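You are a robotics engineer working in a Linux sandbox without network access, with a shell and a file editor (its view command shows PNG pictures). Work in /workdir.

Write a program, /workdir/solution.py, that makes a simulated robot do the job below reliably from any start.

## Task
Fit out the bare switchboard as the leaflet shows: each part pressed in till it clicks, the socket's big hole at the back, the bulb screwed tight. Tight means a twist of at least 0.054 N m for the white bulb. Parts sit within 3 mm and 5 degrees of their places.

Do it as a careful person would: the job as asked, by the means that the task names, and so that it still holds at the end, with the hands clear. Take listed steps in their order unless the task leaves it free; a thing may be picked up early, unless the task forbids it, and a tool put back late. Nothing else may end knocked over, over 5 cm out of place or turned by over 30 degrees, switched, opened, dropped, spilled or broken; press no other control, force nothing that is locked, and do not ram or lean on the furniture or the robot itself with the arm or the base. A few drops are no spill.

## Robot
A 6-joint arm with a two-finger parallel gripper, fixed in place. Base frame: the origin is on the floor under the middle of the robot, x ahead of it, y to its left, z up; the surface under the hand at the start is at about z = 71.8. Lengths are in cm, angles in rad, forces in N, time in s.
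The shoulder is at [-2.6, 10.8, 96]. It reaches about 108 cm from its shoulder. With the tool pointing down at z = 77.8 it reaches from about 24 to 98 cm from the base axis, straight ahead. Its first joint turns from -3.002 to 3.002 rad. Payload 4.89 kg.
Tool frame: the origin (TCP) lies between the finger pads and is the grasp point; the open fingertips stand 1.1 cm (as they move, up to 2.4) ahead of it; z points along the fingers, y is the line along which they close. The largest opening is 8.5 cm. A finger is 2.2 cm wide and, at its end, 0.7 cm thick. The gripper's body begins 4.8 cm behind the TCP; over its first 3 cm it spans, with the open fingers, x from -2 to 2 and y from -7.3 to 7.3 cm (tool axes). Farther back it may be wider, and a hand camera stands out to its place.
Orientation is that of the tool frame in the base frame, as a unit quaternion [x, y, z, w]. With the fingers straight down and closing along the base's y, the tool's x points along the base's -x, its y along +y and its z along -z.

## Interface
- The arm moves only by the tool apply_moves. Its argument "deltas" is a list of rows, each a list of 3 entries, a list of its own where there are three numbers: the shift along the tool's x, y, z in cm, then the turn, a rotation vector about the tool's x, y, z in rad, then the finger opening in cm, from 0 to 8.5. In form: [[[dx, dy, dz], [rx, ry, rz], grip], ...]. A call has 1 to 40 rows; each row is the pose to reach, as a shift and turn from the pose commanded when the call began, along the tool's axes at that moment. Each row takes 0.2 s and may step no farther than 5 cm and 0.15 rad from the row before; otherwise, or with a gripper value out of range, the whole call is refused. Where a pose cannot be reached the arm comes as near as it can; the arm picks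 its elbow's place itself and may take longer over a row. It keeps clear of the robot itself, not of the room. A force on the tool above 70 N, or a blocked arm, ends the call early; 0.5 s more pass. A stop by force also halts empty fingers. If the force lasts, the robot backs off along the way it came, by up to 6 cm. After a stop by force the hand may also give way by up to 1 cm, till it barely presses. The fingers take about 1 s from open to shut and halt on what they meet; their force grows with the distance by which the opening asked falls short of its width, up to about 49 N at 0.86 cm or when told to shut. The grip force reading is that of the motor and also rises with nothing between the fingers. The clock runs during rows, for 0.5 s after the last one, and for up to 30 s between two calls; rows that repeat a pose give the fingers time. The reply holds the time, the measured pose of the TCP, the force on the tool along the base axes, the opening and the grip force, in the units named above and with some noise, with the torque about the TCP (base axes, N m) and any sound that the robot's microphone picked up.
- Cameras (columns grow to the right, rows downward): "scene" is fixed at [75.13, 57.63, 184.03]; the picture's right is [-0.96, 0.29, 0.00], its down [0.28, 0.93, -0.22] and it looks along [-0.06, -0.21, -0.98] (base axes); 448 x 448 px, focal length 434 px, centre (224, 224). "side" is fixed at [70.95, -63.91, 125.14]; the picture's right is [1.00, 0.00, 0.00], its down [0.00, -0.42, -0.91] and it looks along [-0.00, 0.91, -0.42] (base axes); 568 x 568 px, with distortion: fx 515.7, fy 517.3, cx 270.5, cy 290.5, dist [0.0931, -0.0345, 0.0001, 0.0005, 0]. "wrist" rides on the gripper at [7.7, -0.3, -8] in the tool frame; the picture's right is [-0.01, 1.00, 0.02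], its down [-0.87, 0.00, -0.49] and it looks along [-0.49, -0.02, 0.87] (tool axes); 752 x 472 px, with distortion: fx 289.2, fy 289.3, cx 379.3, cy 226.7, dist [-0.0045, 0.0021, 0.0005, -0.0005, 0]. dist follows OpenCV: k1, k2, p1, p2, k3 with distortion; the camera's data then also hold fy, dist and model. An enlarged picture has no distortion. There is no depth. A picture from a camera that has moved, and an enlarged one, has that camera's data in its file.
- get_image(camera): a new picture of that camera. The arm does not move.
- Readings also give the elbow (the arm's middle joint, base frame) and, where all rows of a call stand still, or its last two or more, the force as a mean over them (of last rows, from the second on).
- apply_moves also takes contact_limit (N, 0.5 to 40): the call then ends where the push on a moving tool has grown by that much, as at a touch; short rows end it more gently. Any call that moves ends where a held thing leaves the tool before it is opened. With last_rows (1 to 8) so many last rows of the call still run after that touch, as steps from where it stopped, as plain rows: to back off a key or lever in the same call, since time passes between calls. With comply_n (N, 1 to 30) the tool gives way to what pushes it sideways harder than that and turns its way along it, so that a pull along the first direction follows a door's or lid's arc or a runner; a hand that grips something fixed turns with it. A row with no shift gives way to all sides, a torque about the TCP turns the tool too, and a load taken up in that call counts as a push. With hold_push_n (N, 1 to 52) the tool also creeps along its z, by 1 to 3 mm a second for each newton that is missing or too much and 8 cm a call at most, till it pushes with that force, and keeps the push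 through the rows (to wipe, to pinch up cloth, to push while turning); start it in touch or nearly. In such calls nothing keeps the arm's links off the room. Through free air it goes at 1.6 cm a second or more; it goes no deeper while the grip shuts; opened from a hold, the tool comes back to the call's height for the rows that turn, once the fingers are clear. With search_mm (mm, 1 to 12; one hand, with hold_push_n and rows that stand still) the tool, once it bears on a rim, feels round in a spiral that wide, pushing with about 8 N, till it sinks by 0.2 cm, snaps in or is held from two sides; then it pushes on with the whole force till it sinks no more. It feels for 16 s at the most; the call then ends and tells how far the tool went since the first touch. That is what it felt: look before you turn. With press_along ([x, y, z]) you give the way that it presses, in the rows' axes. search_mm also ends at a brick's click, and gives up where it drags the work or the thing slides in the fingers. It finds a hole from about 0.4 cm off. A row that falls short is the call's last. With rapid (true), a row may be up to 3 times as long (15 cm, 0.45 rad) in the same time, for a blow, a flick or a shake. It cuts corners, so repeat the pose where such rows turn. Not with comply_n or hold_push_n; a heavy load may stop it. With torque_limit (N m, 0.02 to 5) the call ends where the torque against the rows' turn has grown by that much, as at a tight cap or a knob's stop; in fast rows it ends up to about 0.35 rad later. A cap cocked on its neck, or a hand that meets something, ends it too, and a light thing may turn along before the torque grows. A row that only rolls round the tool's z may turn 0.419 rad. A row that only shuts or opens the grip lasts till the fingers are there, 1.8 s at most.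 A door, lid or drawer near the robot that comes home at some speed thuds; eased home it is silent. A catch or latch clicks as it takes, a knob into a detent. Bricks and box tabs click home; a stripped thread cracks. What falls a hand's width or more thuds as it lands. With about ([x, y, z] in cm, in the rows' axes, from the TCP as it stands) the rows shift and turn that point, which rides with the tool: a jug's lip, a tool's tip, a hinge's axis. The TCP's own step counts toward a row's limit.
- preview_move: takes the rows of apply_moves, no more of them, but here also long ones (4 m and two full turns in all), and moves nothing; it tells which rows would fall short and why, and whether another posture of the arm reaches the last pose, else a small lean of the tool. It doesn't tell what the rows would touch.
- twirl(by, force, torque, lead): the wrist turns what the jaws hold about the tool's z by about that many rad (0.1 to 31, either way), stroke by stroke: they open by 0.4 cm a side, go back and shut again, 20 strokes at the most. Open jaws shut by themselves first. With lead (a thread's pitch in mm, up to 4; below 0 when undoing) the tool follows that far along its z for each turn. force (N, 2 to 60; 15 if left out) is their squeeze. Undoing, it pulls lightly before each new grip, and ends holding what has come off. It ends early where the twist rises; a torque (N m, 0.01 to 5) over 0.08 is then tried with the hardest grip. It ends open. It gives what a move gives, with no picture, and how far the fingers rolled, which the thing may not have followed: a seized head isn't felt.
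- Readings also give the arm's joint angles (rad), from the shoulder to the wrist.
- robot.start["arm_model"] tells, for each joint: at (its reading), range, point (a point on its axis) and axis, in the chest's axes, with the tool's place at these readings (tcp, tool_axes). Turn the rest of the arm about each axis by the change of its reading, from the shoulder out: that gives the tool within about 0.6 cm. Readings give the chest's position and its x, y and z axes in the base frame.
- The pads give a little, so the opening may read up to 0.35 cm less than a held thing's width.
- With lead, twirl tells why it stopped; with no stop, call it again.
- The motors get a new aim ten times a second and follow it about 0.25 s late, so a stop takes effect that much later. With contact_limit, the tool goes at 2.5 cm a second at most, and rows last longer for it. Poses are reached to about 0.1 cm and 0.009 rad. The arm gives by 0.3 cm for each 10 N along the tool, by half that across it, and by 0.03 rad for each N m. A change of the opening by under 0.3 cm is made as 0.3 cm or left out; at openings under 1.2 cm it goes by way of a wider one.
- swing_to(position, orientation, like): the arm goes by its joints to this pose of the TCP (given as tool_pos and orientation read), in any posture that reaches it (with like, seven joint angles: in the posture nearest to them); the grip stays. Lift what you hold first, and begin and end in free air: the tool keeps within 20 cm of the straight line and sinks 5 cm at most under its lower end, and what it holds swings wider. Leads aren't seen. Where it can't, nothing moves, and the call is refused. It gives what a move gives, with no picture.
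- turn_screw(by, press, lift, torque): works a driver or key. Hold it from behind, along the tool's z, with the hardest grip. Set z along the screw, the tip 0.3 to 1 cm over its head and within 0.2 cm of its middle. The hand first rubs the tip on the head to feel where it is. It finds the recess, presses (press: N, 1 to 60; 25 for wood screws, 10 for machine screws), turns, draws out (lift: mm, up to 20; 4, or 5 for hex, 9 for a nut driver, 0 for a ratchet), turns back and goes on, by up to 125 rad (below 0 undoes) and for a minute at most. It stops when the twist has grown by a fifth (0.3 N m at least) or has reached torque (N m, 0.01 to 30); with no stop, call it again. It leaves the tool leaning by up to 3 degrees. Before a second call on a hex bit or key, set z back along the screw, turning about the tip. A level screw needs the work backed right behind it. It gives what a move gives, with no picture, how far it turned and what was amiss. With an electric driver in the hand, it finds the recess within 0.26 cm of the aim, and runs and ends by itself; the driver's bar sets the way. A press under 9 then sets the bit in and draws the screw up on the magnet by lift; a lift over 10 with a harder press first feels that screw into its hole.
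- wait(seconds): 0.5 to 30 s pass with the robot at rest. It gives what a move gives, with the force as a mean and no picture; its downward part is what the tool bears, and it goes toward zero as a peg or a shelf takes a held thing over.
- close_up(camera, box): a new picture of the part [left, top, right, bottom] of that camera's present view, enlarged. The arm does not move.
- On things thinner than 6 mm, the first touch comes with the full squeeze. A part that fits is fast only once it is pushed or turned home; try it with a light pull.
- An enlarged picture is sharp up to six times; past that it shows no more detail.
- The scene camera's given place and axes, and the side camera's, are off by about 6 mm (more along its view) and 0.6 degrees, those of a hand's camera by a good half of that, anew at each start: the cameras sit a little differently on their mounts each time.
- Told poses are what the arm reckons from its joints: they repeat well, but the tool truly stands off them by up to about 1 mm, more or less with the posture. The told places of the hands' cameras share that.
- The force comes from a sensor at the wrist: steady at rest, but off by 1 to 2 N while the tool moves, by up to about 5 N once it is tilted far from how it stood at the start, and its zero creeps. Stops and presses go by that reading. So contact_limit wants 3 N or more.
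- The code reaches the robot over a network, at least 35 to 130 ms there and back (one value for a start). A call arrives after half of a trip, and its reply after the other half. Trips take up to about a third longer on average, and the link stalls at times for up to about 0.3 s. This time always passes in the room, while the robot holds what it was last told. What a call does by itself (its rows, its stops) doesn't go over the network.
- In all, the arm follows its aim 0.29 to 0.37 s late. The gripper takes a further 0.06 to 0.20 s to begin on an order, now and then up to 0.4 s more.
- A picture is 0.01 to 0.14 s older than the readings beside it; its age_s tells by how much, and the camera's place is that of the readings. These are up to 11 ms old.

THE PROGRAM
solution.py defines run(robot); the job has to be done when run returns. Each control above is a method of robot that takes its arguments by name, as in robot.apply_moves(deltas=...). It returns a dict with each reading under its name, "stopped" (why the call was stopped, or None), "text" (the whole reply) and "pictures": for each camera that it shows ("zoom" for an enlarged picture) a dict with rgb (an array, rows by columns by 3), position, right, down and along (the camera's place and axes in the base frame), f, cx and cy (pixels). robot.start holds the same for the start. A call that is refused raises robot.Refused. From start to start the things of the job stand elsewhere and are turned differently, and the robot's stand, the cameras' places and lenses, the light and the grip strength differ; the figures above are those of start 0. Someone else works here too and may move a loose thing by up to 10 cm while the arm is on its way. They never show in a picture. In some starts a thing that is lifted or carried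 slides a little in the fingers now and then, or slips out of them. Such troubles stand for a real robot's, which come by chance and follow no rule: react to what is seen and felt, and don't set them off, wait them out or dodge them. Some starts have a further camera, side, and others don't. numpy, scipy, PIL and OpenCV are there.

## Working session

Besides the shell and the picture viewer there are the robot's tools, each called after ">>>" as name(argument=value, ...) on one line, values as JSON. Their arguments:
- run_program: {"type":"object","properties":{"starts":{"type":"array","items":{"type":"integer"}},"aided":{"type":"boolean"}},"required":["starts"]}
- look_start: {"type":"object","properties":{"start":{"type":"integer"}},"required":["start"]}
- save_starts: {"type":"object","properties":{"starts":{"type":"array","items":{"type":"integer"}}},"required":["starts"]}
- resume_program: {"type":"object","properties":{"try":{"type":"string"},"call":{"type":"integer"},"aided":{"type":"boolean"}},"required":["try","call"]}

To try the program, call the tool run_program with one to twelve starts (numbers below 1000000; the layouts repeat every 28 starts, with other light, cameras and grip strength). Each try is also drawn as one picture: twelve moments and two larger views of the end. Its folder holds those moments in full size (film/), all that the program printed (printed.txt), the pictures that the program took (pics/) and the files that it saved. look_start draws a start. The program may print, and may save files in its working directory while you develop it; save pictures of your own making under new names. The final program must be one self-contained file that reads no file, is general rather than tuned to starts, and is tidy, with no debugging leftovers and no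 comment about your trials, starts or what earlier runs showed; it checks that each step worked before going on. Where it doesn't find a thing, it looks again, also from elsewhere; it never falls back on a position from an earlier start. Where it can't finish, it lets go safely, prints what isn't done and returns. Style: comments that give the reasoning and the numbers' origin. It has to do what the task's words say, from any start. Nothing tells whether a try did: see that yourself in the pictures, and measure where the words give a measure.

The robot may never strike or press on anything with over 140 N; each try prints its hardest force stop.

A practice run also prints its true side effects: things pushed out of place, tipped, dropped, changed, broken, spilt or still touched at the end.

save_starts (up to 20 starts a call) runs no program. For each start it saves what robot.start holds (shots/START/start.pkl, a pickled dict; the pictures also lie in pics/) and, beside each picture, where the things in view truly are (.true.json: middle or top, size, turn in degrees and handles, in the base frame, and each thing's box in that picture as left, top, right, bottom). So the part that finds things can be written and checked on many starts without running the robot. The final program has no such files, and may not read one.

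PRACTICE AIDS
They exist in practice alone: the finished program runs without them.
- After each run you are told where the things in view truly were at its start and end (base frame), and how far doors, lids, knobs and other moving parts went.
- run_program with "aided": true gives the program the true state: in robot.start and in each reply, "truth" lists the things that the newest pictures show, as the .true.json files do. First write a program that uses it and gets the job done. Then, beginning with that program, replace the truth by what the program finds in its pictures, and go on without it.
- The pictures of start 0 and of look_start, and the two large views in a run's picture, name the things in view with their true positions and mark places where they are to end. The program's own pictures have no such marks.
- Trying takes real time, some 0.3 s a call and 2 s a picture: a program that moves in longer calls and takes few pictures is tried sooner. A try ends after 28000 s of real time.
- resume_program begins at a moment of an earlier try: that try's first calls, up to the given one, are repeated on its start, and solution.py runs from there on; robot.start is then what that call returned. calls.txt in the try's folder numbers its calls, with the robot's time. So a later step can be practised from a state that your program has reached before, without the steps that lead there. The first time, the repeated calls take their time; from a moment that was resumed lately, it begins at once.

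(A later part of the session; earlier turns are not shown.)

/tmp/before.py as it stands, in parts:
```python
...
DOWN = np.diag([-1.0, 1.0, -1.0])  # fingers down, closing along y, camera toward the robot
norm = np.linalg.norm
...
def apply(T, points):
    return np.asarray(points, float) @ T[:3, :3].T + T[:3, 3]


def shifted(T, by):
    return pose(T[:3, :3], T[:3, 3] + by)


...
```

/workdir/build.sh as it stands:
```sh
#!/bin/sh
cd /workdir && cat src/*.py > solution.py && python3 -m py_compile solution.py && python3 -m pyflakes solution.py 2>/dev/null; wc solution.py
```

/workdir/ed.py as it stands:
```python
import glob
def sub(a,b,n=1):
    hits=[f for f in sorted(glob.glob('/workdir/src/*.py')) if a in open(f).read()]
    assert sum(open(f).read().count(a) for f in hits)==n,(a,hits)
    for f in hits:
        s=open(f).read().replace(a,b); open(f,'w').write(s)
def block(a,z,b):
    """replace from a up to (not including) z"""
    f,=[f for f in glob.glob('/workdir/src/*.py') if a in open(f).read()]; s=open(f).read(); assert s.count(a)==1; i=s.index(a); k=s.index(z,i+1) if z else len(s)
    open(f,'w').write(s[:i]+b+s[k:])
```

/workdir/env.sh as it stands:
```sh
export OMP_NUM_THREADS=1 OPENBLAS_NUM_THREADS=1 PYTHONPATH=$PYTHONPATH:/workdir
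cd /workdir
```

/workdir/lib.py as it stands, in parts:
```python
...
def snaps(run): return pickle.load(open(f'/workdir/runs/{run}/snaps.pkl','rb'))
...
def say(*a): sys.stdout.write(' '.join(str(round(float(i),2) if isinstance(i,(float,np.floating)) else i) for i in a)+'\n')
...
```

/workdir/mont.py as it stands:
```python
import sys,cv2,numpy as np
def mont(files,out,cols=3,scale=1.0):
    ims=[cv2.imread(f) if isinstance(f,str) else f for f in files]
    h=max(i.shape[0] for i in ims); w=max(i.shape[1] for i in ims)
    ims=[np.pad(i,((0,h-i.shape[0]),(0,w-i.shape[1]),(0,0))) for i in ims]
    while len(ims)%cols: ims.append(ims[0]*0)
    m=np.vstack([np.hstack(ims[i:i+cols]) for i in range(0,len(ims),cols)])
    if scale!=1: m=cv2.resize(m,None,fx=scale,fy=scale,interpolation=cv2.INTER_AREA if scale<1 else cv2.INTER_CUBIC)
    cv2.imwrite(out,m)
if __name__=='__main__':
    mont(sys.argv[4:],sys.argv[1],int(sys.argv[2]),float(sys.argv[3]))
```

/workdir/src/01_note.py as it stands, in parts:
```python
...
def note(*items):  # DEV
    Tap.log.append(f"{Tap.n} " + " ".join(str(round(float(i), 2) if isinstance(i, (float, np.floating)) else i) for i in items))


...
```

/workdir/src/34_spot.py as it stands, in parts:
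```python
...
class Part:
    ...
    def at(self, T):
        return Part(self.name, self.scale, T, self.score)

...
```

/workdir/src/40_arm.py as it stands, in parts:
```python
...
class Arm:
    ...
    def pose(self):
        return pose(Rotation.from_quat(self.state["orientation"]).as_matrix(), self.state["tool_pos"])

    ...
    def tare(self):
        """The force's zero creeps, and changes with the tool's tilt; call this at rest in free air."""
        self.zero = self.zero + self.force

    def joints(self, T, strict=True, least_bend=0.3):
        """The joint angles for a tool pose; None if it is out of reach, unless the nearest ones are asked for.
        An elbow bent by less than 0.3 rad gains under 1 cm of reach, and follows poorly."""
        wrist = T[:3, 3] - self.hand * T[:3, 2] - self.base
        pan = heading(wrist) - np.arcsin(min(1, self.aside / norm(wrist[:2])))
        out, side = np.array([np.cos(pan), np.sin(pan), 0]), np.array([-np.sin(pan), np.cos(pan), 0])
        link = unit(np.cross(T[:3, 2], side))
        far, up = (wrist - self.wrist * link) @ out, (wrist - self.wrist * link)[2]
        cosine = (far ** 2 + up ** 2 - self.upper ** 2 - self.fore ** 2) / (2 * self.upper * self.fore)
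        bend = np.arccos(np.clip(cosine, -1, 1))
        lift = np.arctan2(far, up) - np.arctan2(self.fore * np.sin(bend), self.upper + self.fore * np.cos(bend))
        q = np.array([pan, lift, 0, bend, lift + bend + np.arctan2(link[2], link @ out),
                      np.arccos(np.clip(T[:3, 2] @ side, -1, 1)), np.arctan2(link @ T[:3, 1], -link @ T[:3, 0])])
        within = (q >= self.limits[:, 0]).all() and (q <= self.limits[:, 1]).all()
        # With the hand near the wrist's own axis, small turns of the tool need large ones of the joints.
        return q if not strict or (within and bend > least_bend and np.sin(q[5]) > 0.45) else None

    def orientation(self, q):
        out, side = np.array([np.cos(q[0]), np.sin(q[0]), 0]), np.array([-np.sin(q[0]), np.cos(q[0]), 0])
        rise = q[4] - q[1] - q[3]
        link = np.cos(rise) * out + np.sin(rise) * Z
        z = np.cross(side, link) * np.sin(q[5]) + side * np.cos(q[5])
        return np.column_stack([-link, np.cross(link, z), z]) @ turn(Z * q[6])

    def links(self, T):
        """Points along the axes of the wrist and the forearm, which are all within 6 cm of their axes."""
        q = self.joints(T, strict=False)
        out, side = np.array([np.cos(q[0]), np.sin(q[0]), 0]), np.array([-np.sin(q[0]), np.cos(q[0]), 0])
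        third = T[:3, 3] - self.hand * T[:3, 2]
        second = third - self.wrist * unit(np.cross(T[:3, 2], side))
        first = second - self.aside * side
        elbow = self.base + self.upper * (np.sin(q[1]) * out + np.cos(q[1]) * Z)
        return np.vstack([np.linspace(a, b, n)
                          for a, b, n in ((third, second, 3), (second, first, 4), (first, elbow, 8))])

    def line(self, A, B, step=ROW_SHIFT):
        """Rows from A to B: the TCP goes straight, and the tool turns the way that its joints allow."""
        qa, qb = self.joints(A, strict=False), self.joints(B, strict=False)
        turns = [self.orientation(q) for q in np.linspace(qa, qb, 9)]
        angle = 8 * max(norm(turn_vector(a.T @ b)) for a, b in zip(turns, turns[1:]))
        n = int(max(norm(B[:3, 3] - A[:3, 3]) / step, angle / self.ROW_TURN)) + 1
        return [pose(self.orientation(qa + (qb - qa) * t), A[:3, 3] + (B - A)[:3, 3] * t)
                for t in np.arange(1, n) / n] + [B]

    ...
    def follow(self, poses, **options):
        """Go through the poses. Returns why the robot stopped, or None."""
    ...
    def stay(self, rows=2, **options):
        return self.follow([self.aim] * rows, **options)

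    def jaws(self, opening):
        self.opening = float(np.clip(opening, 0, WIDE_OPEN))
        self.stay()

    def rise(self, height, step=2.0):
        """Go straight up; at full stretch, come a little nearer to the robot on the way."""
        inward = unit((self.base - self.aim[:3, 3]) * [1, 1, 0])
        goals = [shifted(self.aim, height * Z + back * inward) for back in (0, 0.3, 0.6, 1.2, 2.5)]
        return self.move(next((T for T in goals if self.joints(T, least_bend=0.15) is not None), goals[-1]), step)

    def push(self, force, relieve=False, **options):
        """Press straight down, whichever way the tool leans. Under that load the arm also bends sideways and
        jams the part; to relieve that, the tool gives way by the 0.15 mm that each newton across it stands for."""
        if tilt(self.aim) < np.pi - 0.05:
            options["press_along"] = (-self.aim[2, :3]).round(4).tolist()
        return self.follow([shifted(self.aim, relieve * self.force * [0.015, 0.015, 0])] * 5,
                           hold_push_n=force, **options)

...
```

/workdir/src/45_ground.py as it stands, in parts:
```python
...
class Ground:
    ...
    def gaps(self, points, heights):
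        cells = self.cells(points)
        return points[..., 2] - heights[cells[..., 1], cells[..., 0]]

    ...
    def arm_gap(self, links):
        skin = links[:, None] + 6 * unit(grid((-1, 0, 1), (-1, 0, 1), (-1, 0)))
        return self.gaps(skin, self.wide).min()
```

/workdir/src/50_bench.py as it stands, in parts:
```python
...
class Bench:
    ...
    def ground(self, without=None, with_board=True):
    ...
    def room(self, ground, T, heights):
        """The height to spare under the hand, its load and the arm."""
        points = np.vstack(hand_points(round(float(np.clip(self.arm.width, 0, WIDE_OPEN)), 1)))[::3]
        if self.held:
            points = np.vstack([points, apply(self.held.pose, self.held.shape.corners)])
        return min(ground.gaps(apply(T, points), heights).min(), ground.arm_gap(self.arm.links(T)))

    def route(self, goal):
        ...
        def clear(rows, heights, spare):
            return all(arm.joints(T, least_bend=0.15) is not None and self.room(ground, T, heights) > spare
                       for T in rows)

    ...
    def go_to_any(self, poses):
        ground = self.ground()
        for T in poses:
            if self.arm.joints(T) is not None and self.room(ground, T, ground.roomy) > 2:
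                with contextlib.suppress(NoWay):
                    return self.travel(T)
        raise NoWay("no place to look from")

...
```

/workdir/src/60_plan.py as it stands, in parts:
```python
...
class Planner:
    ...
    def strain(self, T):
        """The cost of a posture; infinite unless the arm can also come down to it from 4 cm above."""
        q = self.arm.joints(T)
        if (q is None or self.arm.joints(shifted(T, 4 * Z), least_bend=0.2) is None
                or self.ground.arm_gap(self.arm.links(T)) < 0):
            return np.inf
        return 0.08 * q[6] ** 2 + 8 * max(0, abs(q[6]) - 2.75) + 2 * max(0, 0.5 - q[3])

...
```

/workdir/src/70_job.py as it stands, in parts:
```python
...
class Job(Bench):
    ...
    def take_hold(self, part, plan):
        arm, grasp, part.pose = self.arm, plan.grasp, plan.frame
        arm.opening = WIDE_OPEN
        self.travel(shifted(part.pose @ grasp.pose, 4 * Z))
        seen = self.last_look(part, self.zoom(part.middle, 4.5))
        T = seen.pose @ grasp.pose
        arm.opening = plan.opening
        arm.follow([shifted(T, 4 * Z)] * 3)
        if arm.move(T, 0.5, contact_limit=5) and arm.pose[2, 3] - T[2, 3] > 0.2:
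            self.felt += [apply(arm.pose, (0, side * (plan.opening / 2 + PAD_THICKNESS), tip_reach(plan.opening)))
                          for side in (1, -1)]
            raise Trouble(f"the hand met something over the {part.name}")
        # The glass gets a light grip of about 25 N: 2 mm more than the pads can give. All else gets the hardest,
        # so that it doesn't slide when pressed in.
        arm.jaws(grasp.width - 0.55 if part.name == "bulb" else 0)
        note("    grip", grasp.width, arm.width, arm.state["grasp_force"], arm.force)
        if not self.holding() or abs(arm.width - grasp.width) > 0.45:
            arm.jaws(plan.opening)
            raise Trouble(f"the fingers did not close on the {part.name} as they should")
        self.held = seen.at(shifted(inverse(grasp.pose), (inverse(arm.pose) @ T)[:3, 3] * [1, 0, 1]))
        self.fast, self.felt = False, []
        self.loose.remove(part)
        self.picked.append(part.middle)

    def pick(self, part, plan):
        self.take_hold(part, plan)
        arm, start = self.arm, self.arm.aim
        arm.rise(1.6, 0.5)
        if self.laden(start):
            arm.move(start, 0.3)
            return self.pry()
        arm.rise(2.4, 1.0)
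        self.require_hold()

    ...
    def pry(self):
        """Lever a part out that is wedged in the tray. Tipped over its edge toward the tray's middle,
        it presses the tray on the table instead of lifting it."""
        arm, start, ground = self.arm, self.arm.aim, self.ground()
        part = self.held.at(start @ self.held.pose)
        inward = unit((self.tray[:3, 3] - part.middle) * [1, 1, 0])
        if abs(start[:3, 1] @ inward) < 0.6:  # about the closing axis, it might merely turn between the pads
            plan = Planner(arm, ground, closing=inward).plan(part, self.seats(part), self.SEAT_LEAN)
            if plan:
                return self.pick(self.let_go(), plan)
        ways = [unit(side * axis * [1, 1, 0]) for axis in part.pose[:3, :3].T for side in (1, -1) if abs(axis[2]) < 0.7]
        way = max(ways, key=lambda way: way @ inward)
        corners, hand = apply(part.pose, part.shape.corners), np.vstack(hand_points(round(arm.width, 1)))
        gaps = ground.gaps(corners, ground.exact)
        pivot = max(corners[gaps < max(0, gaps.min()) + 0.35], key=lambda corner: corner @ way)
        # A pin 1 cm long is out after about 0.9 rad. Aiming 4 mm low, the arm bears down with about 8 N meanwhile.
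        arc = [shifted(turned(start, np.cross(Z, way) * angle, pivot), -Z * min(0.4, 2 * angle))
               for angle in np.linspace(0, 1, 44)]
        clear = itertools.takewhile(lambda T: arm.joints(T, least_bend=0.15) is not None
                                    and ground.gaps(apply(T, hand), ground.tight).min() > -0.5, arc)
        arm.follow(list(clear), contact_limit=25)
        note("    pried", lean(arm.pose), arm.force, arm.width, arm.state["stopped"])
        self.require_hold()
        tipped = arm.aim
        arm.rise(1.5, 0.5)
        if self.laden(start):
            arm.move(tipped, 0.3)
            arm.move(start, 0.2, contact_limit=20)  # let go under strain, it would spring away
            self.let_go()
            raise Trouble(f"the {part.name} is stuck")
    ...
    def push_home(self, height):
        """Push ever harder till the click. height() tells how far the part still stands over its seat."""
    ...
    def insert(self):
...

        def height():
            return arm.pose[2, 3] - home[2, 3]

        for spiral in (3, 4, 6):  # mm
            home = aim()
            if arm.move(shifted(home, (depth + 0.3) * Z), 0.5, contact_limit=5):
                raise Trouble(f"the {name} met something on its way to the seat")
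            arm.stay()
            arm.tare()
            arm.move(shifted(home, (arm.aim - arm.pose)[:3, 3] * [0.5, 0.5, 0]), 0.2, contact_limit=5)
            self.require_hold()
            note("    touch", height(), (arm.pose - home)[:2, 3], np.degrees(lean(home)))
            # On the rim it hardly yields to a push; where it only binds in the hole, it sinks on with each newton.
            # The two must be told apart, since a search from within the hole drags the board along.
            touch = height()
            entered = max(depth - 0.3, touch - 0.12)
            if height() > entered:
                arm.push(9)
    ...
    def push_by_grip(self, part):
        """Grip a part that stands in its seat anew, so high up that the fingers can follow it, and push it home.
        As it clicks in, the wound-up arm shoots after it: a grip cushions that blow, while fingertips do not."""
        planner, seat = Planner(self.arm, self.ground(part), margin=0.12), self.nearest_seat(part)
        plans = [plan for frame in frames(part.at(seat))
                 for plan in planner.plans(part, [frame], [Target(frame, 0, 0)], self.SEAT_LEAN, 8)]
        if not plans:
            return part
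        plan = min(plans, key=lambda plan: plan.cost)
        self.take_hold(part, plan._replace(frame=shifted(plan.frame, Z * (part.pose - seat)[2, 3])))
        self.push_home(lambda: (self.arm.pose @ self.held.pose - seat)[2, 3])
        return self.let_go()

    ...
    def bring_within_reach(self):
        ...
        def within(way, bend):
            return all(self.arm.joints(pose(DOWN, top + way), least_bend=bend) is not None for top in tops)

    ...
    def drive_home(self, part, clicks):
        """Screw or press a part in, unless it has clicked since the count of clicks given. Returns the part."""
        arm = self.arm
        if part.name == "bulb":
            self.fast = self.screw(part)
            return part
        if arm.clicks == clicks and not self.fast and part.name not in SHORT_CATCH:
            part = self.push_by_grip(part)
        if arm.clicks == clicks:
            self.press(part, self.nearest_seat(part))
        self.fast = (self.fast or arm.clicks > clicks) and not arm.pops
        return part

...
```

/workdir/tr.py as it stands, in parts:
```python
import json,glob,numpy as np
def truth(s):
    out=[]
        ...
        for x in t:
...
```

```bash
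cd /workdir; . ./env.sh; grep -n "least_bend\|strict" src/*.py; python3 - <<'E'
from ed import *
block('''    def joints(self, T, strict=True, least_bend=0.3):''','''        wrist = T[:3, 3] - self.hand''','''    def joints(self, T):
        """The joint angles for a tool pose, or for the nearest one if it lies too far."""
''')
block('''        q = np.array([pan, lift, 0, bend,''','''    def orientation(self, q):''','''        return np.array([pan, lift, 0, bend, lift + bend + np.arctan2(link[2], link @ out),
                         np.arccos(np.clip(T[:3, 2] @ side, -1, 1)), np.arctan2(link @ T[:3, 1], -link @ T[:3, 0])])

    def reaches(self, T, least_bend=0.3, leeway=0.0):
        """Whether the arm can work at a tool pose. An elbow bent by less than 0.3 rad gains under 1 cm of reach and
        follows poorly; with the hand near the wrist's own axis, small turns of the tool need large ones of joints."""
        q, (low, high) = self.joints(T), self.limits.T
        return (((low - leeway <= q) & (q <= high + leeway)).all()
                and q[3] > least_bend and np.sin(q[5]) > 0.45 - 4 * leeway)

    def passes(self, T):
        """The same with some leeway, so that a pose at the very limit can always be left again."""
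        return self.reaches(T, 0.15, 0.04)

''')
sub("self.joints(T, strict=False)","self.joints(T)")
sub("self.joints(A, strict=False), self.joints(B, strict=False)","self.joints(A), self.joints(B)")
sub("if self.joints(T, least_bend=0.15) is not None), goals[-1])","if self.joints(T)[3] > 0.15), goals[-1])")
sub('''            return all(arm.joints(T, least_bend=0.15) is not None and self.room(ground, T, heights) > spare
                       for T in rows)''','''            return all(arm.passes(T) and self.room(ground, T, heights) > spare for T in rows)''')
sub("if self.arm.joints(T) is not None and self.room","if self.arm.reaches(T) and self.room")
sub('''        q = self.arm.joints(T)
        if (q is None or self.arm.joints(shifted(T, 4 * Z), least_bend=0.2) is None
                or self.ground.arm_gap(self.arm.links(T)) < 0):
            return np.inf
''','''        arm = self.arm
        if not (arm.reaches(T) and arm.reaches(shifted(T, 4 * Z), 0.2)) or self.ground.arm_gap(arm.links(T)) < 0:
            return np.inf
        q = arm.joints(T)
''')
sub('''        clear = itertools.takewhile(lambda T: arm.joints(T, least_bend=0.15) is not None
                                    and ground.gaps(apply(T, hand), ground.tight).min() > -0.5, arc)''','''        clear = itertools.takewhile(
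            lambda T: arm.passes(T) and ground.gaps(apply(T, hand), ground.tight).min() > -0.5, arc)''')
sub("all(self.arm.joints(pose(DOWN, top + way), least_bend=bend) is not None for top in tops)","all(self.arm.reaches(pose(DOWN, top + way), bend) for top in tops)")
block("        # The glass gets a light grip of about 25 N",'''        note("    grip"''','''        # Parts are carried with about 20 N, 2 mm more than the pads can give. That spares the glass,
        # and a part that slips merely drops, whereas the hardest grip shoots it out like a pip.
        arm.jaws(grasp.width - 0.55)
''')
sub('''        arm, start, ground = self.arm, self.arm.aim, self.ground()
        part = self.held.at(start @ self.held.pose)
''','''        arm, start, ground = self.arm, self.arm.aim, self.ground()
        part = self.held.at(start @ self.held.pose)
''')
sub('''        arm.follow(list(clear), contact_limit=25)
''','''        self.tighten()
        arm.follow(list(clear), contact_limit=25)
''')
sub('''    def pick(self, part, plan):
''','''    def tighten(self):
        """Grip hardest, so that the part doesn't slide under a push. Only the bulb is spared that."""
        self.arm.jaws(self.arm.opening if self.held.name == "bulb" else 0)

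    def pick(self, part, plan):
''')
sub('''            arm.stay()
            arm.tare()
''','''            self.tighten()
            arm.tare()
''')
sub('''        self.push_home(lambda: (self.arm.pose @ self.held.pose - seat)[2, 3])''','''        self.tighten()
        self.push_home(lambda: (self.arm.pose @ self.held.pose - seat)[2, 3])''')
E
grep -n "least_bend\|strict\|joints(" src/*.py | cut -c1-140; ./build.sh; python3 lint.py; cat resume.py
```

```text
src/40_arm.py:40:    def joints(self, T, strict=True, least_bend=0.3):
src/40_arm.py:55:        return q if not strict or (within and bend > least_bend and np.sin(q[5]) > 0.45) else None
src/40_arm.py:66:        q = self.joints(T, strict=False)
src/40_arm.py:77:        qa, qb = self.joints(A, strict=False), self.joints(B, strict=False)
src/40_arm.py:127:        return self.move(next((T for T in goals if self.joints(T, least_bend=0.15) is not None), goals[-1]), step)
src/50_bench.py:77:            return all(arm.joints(T, least_bend=0.15) is not None and self.room(ground, T, heights) > spare
src/60_plan.py:83:        if (q is None or self.arm.joints(shifted(T, 4 * Z), least_bend=0.2) is None
src/70_job.py:149:        clear = itertools.takewhile(lambda T: arm.joints(T, least_bend=0.15) is not None
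src/70_job.py:448:            return all(self.arm.joints(pose(DOWN, top + way), least_bend=bend) is not None for top in tops)
src/40_arm.py:40:    def joints(self, T):
src/40_arm.py:53:    def reaches(self, T, least_bend=0.3, leeway=0.0):
src/40_arm.py:56:        q, (low, high) = self.joints(T), self.limits.T
src/40_arm.py:58:                and q[3] > least_bend and np.sin(q[5]) > 0.45 - 4 * leeway)
src/40_arm.py:73:        q = self.joints(T)
src/40_arm.py:84:        qa, qb = self.joints(A), self.joints(B)
src/40_arm.py:134:        return self.move(next((T for T in goals if self.joints(T)[3] > 0.15), goals[-1]), step)
src/60_plan.py:85:        q = arm.joints(T)
  2314  15288 124007 solution.py
unused ['_', '__getattr__', 'dev']
"""resume.py run call: builds solution.py with the job's state after that call"""
import sys,pickle,base64,os
os.system('./build.sh'); d=pickle.load(open(f'runs/{sys.argv[1]}/snaps.pkl','rb'))[int(sys.argv[2])+1]; d.pop('reply'); d.pop('call')
s=open('solution.py').read().replace('RESUME = None','RESUME = %r'%base64.b64encode(pickle.dumps(d))); open('solution.py','w').write(s)
```

```bash
cd /workdir; . ./env.sh; python3 resume.py 025_start287 411
```

```text
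  2314  15288 124007 solution.py
```

>>> resume_program(try="025_start287", call=411)

```text
start 287: the program ran to its end; ended at 949 s after 121 calls; force stops 0; side effects: none; picture: runs/026_start287/film.png
truly, at the start (base frame, cm): bare switchboard middle [83.1, 45.3, 74.5], turned -59.0 degrees; bulb holder middle [51.3, 80.0, 75.4], turned -57.0 degrees; three-pin module middle [46.7, 72.2, 74.8], turned -57.0 degrees; china fuse base middle [60.4, 61.0, 74.6], turned 118.0 degrees; pilot lamp middle [50.1, 62.4, 74.3], turned 129.0 degrees; white switch middle [38.6, 69.3, 74.7], turned 76.0 degrees; white switch middle [55.3, 50.2, 74.7], turned -84.0 degrees; fan regulator middle [53.1, 68.4, 75.0], turned -47.0 degrees; red switch middle [63.8, 56.7, 74.7], turned 106.0 degrees; china fuse carrier middle [62.4, 50.3, 74.5], turned 139.0 degrees; regulator knob middle [68.6, 69.5, 73.8], turned -170.0 degrees; blue adaptor middle [57.8, 73.3, 75.1], turned -46.0 degrees; white bulb middle [69.0, 61.4, 77.0], turned -90.0 degrees
truly, at the end (base frame, cm): bare switchboard middle [83.0, 45.3, 74.5], turned -58.0 degrees; bulb holder middle [81.3, 54.7, 77.3], turned -101.0 degrees; three-pin module middle [90.7, 39.5, 76.7], turned -58.0 degrees; china fuse base middle [84.9, 48.9, 76.5], turned 122.0 degrees; pilot lamp middle [87.4, 44.8, 76.6], turned 123.0 degrees; white switch middle [76.5, 47.7, 76.6], turned 122.0 degrees; white switch middle [73.9, 52.0, 76.6], turned -58.0 degrees; fan regulator middle [80.2, 41.7, 76.9], turned -59.0 degrees; red switch middle [84.1, 35.4, 76.6], turned 122.0 degrees; china fuse carrier middle [84.9, 48.9, 78.5], turned 122.0 degrees; regulator knob middle [68.7, 69.5, 73.8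], turned -170.0 degrees; blue adaptor middle [57.8, 73.3, 75.1], turned -46.0 degrees; white bulb middle [69.0, 61.4, 77.0], turned -90.0 degrees
truly, parts that move: matchbox tray slides from 0 (shut) to 38 (open) mm: 0 at the start, 0 to 0 on the way, 0 at the end
Trying again: the fuse carrier has slipped out of the fingers.
Looking for the fuse carrier.
Giving up: dev stop.
Not done: the knob is not fitted; the adaptor is not fitted; the bulb is not fitted.
```

```bash
cd /workdir; . ./env.sh; ./lg 026_start287 "== fuse" 60 130; python3 - <<'E'
from lib import *
S=snaps('026_start287'); last=None
for c in sorted(S):
    p=[Part(n,S[c]['scale'],T).middle for n,T in S[c]['loose'] if n=='fuse carrier']
    if p and (last is None or norm(p[0]-last)>0.3): say(c,p[0]); last=p[0]
E
```

```text
1 == fuse carrier 737.6 1.07
5 seen [(fuse carrier, 0.89, 109)] 14
5 plan False 3.74 [42.65 66. ] 5.06 6.26
7 last look 0.63 [ 0.08 -0.04 0.01]
10 grip 5.06 5.04 33.5 [ 0.1 -0.44 0.47]
11 weight -0.8
13 held 0.87 0.87 [-0.01 -0.04 -0.01] [ 0. -0. -0.3]
16 held 0.77 0.77 [ 0. -0.02 -0.01] [ 0. -0. -0.1]
18 set down [ 0.02 0. -0.11] 0.0 66.09
25 seen [(fuse carrier, 0.85, 0)] 14
25 plan True 0.03 [0.14 0. ] 1.47 2.67
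27 last look 0.95 [ 0.03 -0.03 -0. ]
30 grip 1.47 1.49 44.5 [-0.4 0.35 0.86]
31 weight -0.35
32 stop: stopped in row 3: the held thing left the tool
32 !! Trying again: the fuse carrier has slipped out of the fingers.
36 board 0.93 [-0.03 -0.04 0. ]
36 !! Looking for the fuse carrier.
38 board 0.93 [0.01 0.03 0. ]
42 seen [(fuse carrier, 0.86, 179)] 14
46 seen [(fuse carrier, 0.87, 180)] 14
46 plan False 5.41 [29.76 36.89] 5.06 6.26
48 last look 0.96 [ 0.03 -0.03 -0. ]
51 grip 5.06 5.04 33.2 [-0.24 0.21 0.05]
52 weight -0.88
54 held 0.87 0.87 [ 0.01 -0.07 0.01] [-0. 0. 0.1]
56 held 0.9 0.9 [ 0.01 -0.01 0.01] [-0. -0.1 0.1]
58 set down [ 0.04 0.05 -0.02] 113.11 36.88
65 seen [(fuse carrier, 0.85, 110)] 14
65 plan False 3.62 [43.84 66. ] 5.06 6.26
67 last look 0.92 [ 0.03 0.01 -0.01]
70 grip 5.06 5.04 32.9 [ 0.41 -0.74 1.82]
71 weight -1.37
73 held 0.7 0.7 [ 0.02 -0.02 0.01] [-0. 0. 0.]
76 held 0.76 0.76 [-0.02 -0.02 -0. ] [ 0. 0. -0.1]
78 set down [ 0.01 -0. 0.05] 0.0 66.02
85 seen [(fuse carrier, 0.82, 0)] 14
85 plan True 0.03 [0. 0.] 1.47 2.67
87 last look 0.95 [ 0.03 -0.03 -0. ]
90 grip 1.47 1.49 42.4 [0.11 0.16 0.07]
91 weight -0.58
93 held 0.84 0.84 [-0.01 -0.05 -0. ] [-0. 0. -0.2]
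95 held 0.82 0.82 [-0.01 -0.01 0. ] [-0. 0. 0.1]
96 board 0.92 [ 0. -0.01 0. ]
99 touch 0.64 [ 0.05 -0.05] 0.03
100 heard: snap 917.3
100 push 20 0.01 [-3.32 -1.63 12.69] None
109 board 0.88 [-0.01 -0.02 -0. ]
109 seated 0.83 [0. 0.03 0.08] [-0. -0. -0.]
109 !! Giving up: dev stop.
111 board 0.87 [ 0.02 0.02 -0. ]
114 slid [ 3.28 2.83 -0. ] [3.07 2.6 0.03] [-8.8 -6.4 2.13] None
119 board 0.91 [-0.1 -0.02 0. ]
121 !! Not done: the knob is not fitted; the adaptor is not fitted; the bulb is not fitted.
121 end 37.41
2 [62.37 50.26 74.38]
20 [50.66 59.14 74.78]
43 [51.73 66.38 74.81]
60 [57.86 51.54 74.48]
80 [50.64 59.13 74.94]
104 [81.94 46.26 78.44]
```

```bash
cd /workdir; . ./env.sh; python3 - <<'E'
from ed import *
block("        # Parts are carried with about 20 N",'''        note("    grip"''','''        # Parts are carried with a light grip of 15 to 30 N. That spares the glass, and a part that slips
        # merely drops, whereas the hardest grip shoots it out like a pip.
        for squeeze in (0.25, 0.55):
            arm.jaws(grasp.width - squeeze)
            if arm.state["grasp_force"] > 15:
                break
''')
E
python3 resume.py 025_start287 411
```

```text
  2317  15295 124101 solution.py
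```

>>> resume_program(try="025_start287", call=411)

```text
start 287: the program ran to its end; ended at 838 s after 63 calls; force stops 0; side effects: none; picture: runs/027_start287/film.png
truly, at the start (base frame, cm): bare switchboard middle [83.1, 45.3, 74.5], turned -59.0 degrees; bulb holder middle [51.3, 80.0, 75.4], turned -57.0 degrees; three-pin module middle [46.7, 72.2, 74.8], turned -57.0 degrees; china fuse base middle [60.4, 61.0, 74.6], turned 118.0 degrees; pilot lamp middle [50.1, 62.4, 74.3], turned 129.0 degrees; white switch middle [38.6, 69.3, 74.7], turned 76.0 degrees; white switch middle [55.3, 50.2, 74.7], turned -84.0 degrees; fan regulator middle [53.1, 68.4, 75.0], turned -47.0 degrees; red switch middle [63.8, 56.7, 74.7], turned 106.0 degrees; china fuse carrier middle [62.4, 50.3, 74.5], turned 139.0 degrees; regulator knob middle [68.6, 69.5, 73.8], turned -170.0 degrees; blue adaptor middle [57.8, 73.3, 75.1], turned -46.0 degrees; white bulb middle [69.0, 61.4, 77.0], turned -90.0 degrees
truly, at the end (base frame, cm): bare switchboard middle [83.0, 45.2, 74.5], turned -58.0 degrees; bulb holder middle [81.3, 54.7, 77.3], turned -101.0 degrees; three-pin module middle [90.7, 39.5, 76.7], turned -58.0 degrees; china fuse base middle [84.9, 48.9, 76.5], turned 122.0 degrees; pilot lamp middle [87.4, 44.8, 76.6], turned 123.0 degrees; white switch middle [76.5, 47.7, 76.6], turned 122.0 degrees; white switch middle [73.8, 52.0, 76.6], turned -58.0 degrees; fan regulator middle [80.2, 41.7, 76.9], turned -59.0 degrees; red switch middle [84.1, 35.4, 76.6], turned 122.0 degrees; china fuse carrier middle [84.9, 48.9, 78.5], turned -59.0 degrees; regulator knob middle [68.7, 69.5, 73.8], turned -170.0 degrees; blue adaptor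 middle [57.8, 73.3, 75.1], turned -46.0 degrees; white bulb middle [69.0, 61.4, 77.0], turned -90.0 degrees
Giving up: dev stop.
Not done: the knob is not fitted; the adaptor is not fitted; the bulb is not fitted.
```

```bash
cd /workdir; . ./env.sh; grep "grip\|stop\|held" runs/027_start287/log.txt | cut -c1-100; python3 - <<'E'
from lib import *
S=snaps('027_start287'); last=None
for c in sorted(S):
    p=[Part(n,S[c]['scale'],T).middle for n,T in S[c]['loose'] if n=='fuse carrier']
    if p and (last is None or norm(p[0]-last)>0.3): say(c,p[0]); last=p[0]
E
```

```text
10     grip 5.06 5.04 16.4 [-0.02  0.    0.54]
13     held 0.87 0.87 [-0.03 -0.02 -0.02] [ 0.  -0.  -0.2]
16     held 0.8 0.8 [ 0.   -0.02 -0.01] [ 0.  -0.  -0.1]
30     grip 1.47 1.49 16.5 [ 0.24 -0.18  0.89]
33     held 0.8 0.8 [-0.03 -0.04 -0.01] [-0.   0.  -0.1]
35     held 0.84 0.84 [-0.01 -0.01 -0.  ] [-0.   0.   0.1]
51 !! Giving up: dev stop.
2 [62.37 50.26 74.38]
20 [50.64 59.17 74.8 ]
46 [81.95 46.28 78.46]
```

```bash
cd /workdir; . ./env.sh; python3 - <<'E'
from ed import *
block("        # Parts are carried with a light grip of 15",'''        note("    grip"''','''        # Parts are carried with a light grip of about 16 N: one that slips then merely drops, whereas the hardest
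        # grip shoots it out like a pip. The round glass sinks deeper into the pads, and gets about 25 N.
        for squeeze in (0.55,) if part.name == "bulb" else (0.25, 0.55):
            arm.jaws(grasp.width - squeeze)
            if arm.state["grasp_force"] > 11:
                break
''')
E
./build.sh
```

```text
  2317  15308 124177 solution.py
```

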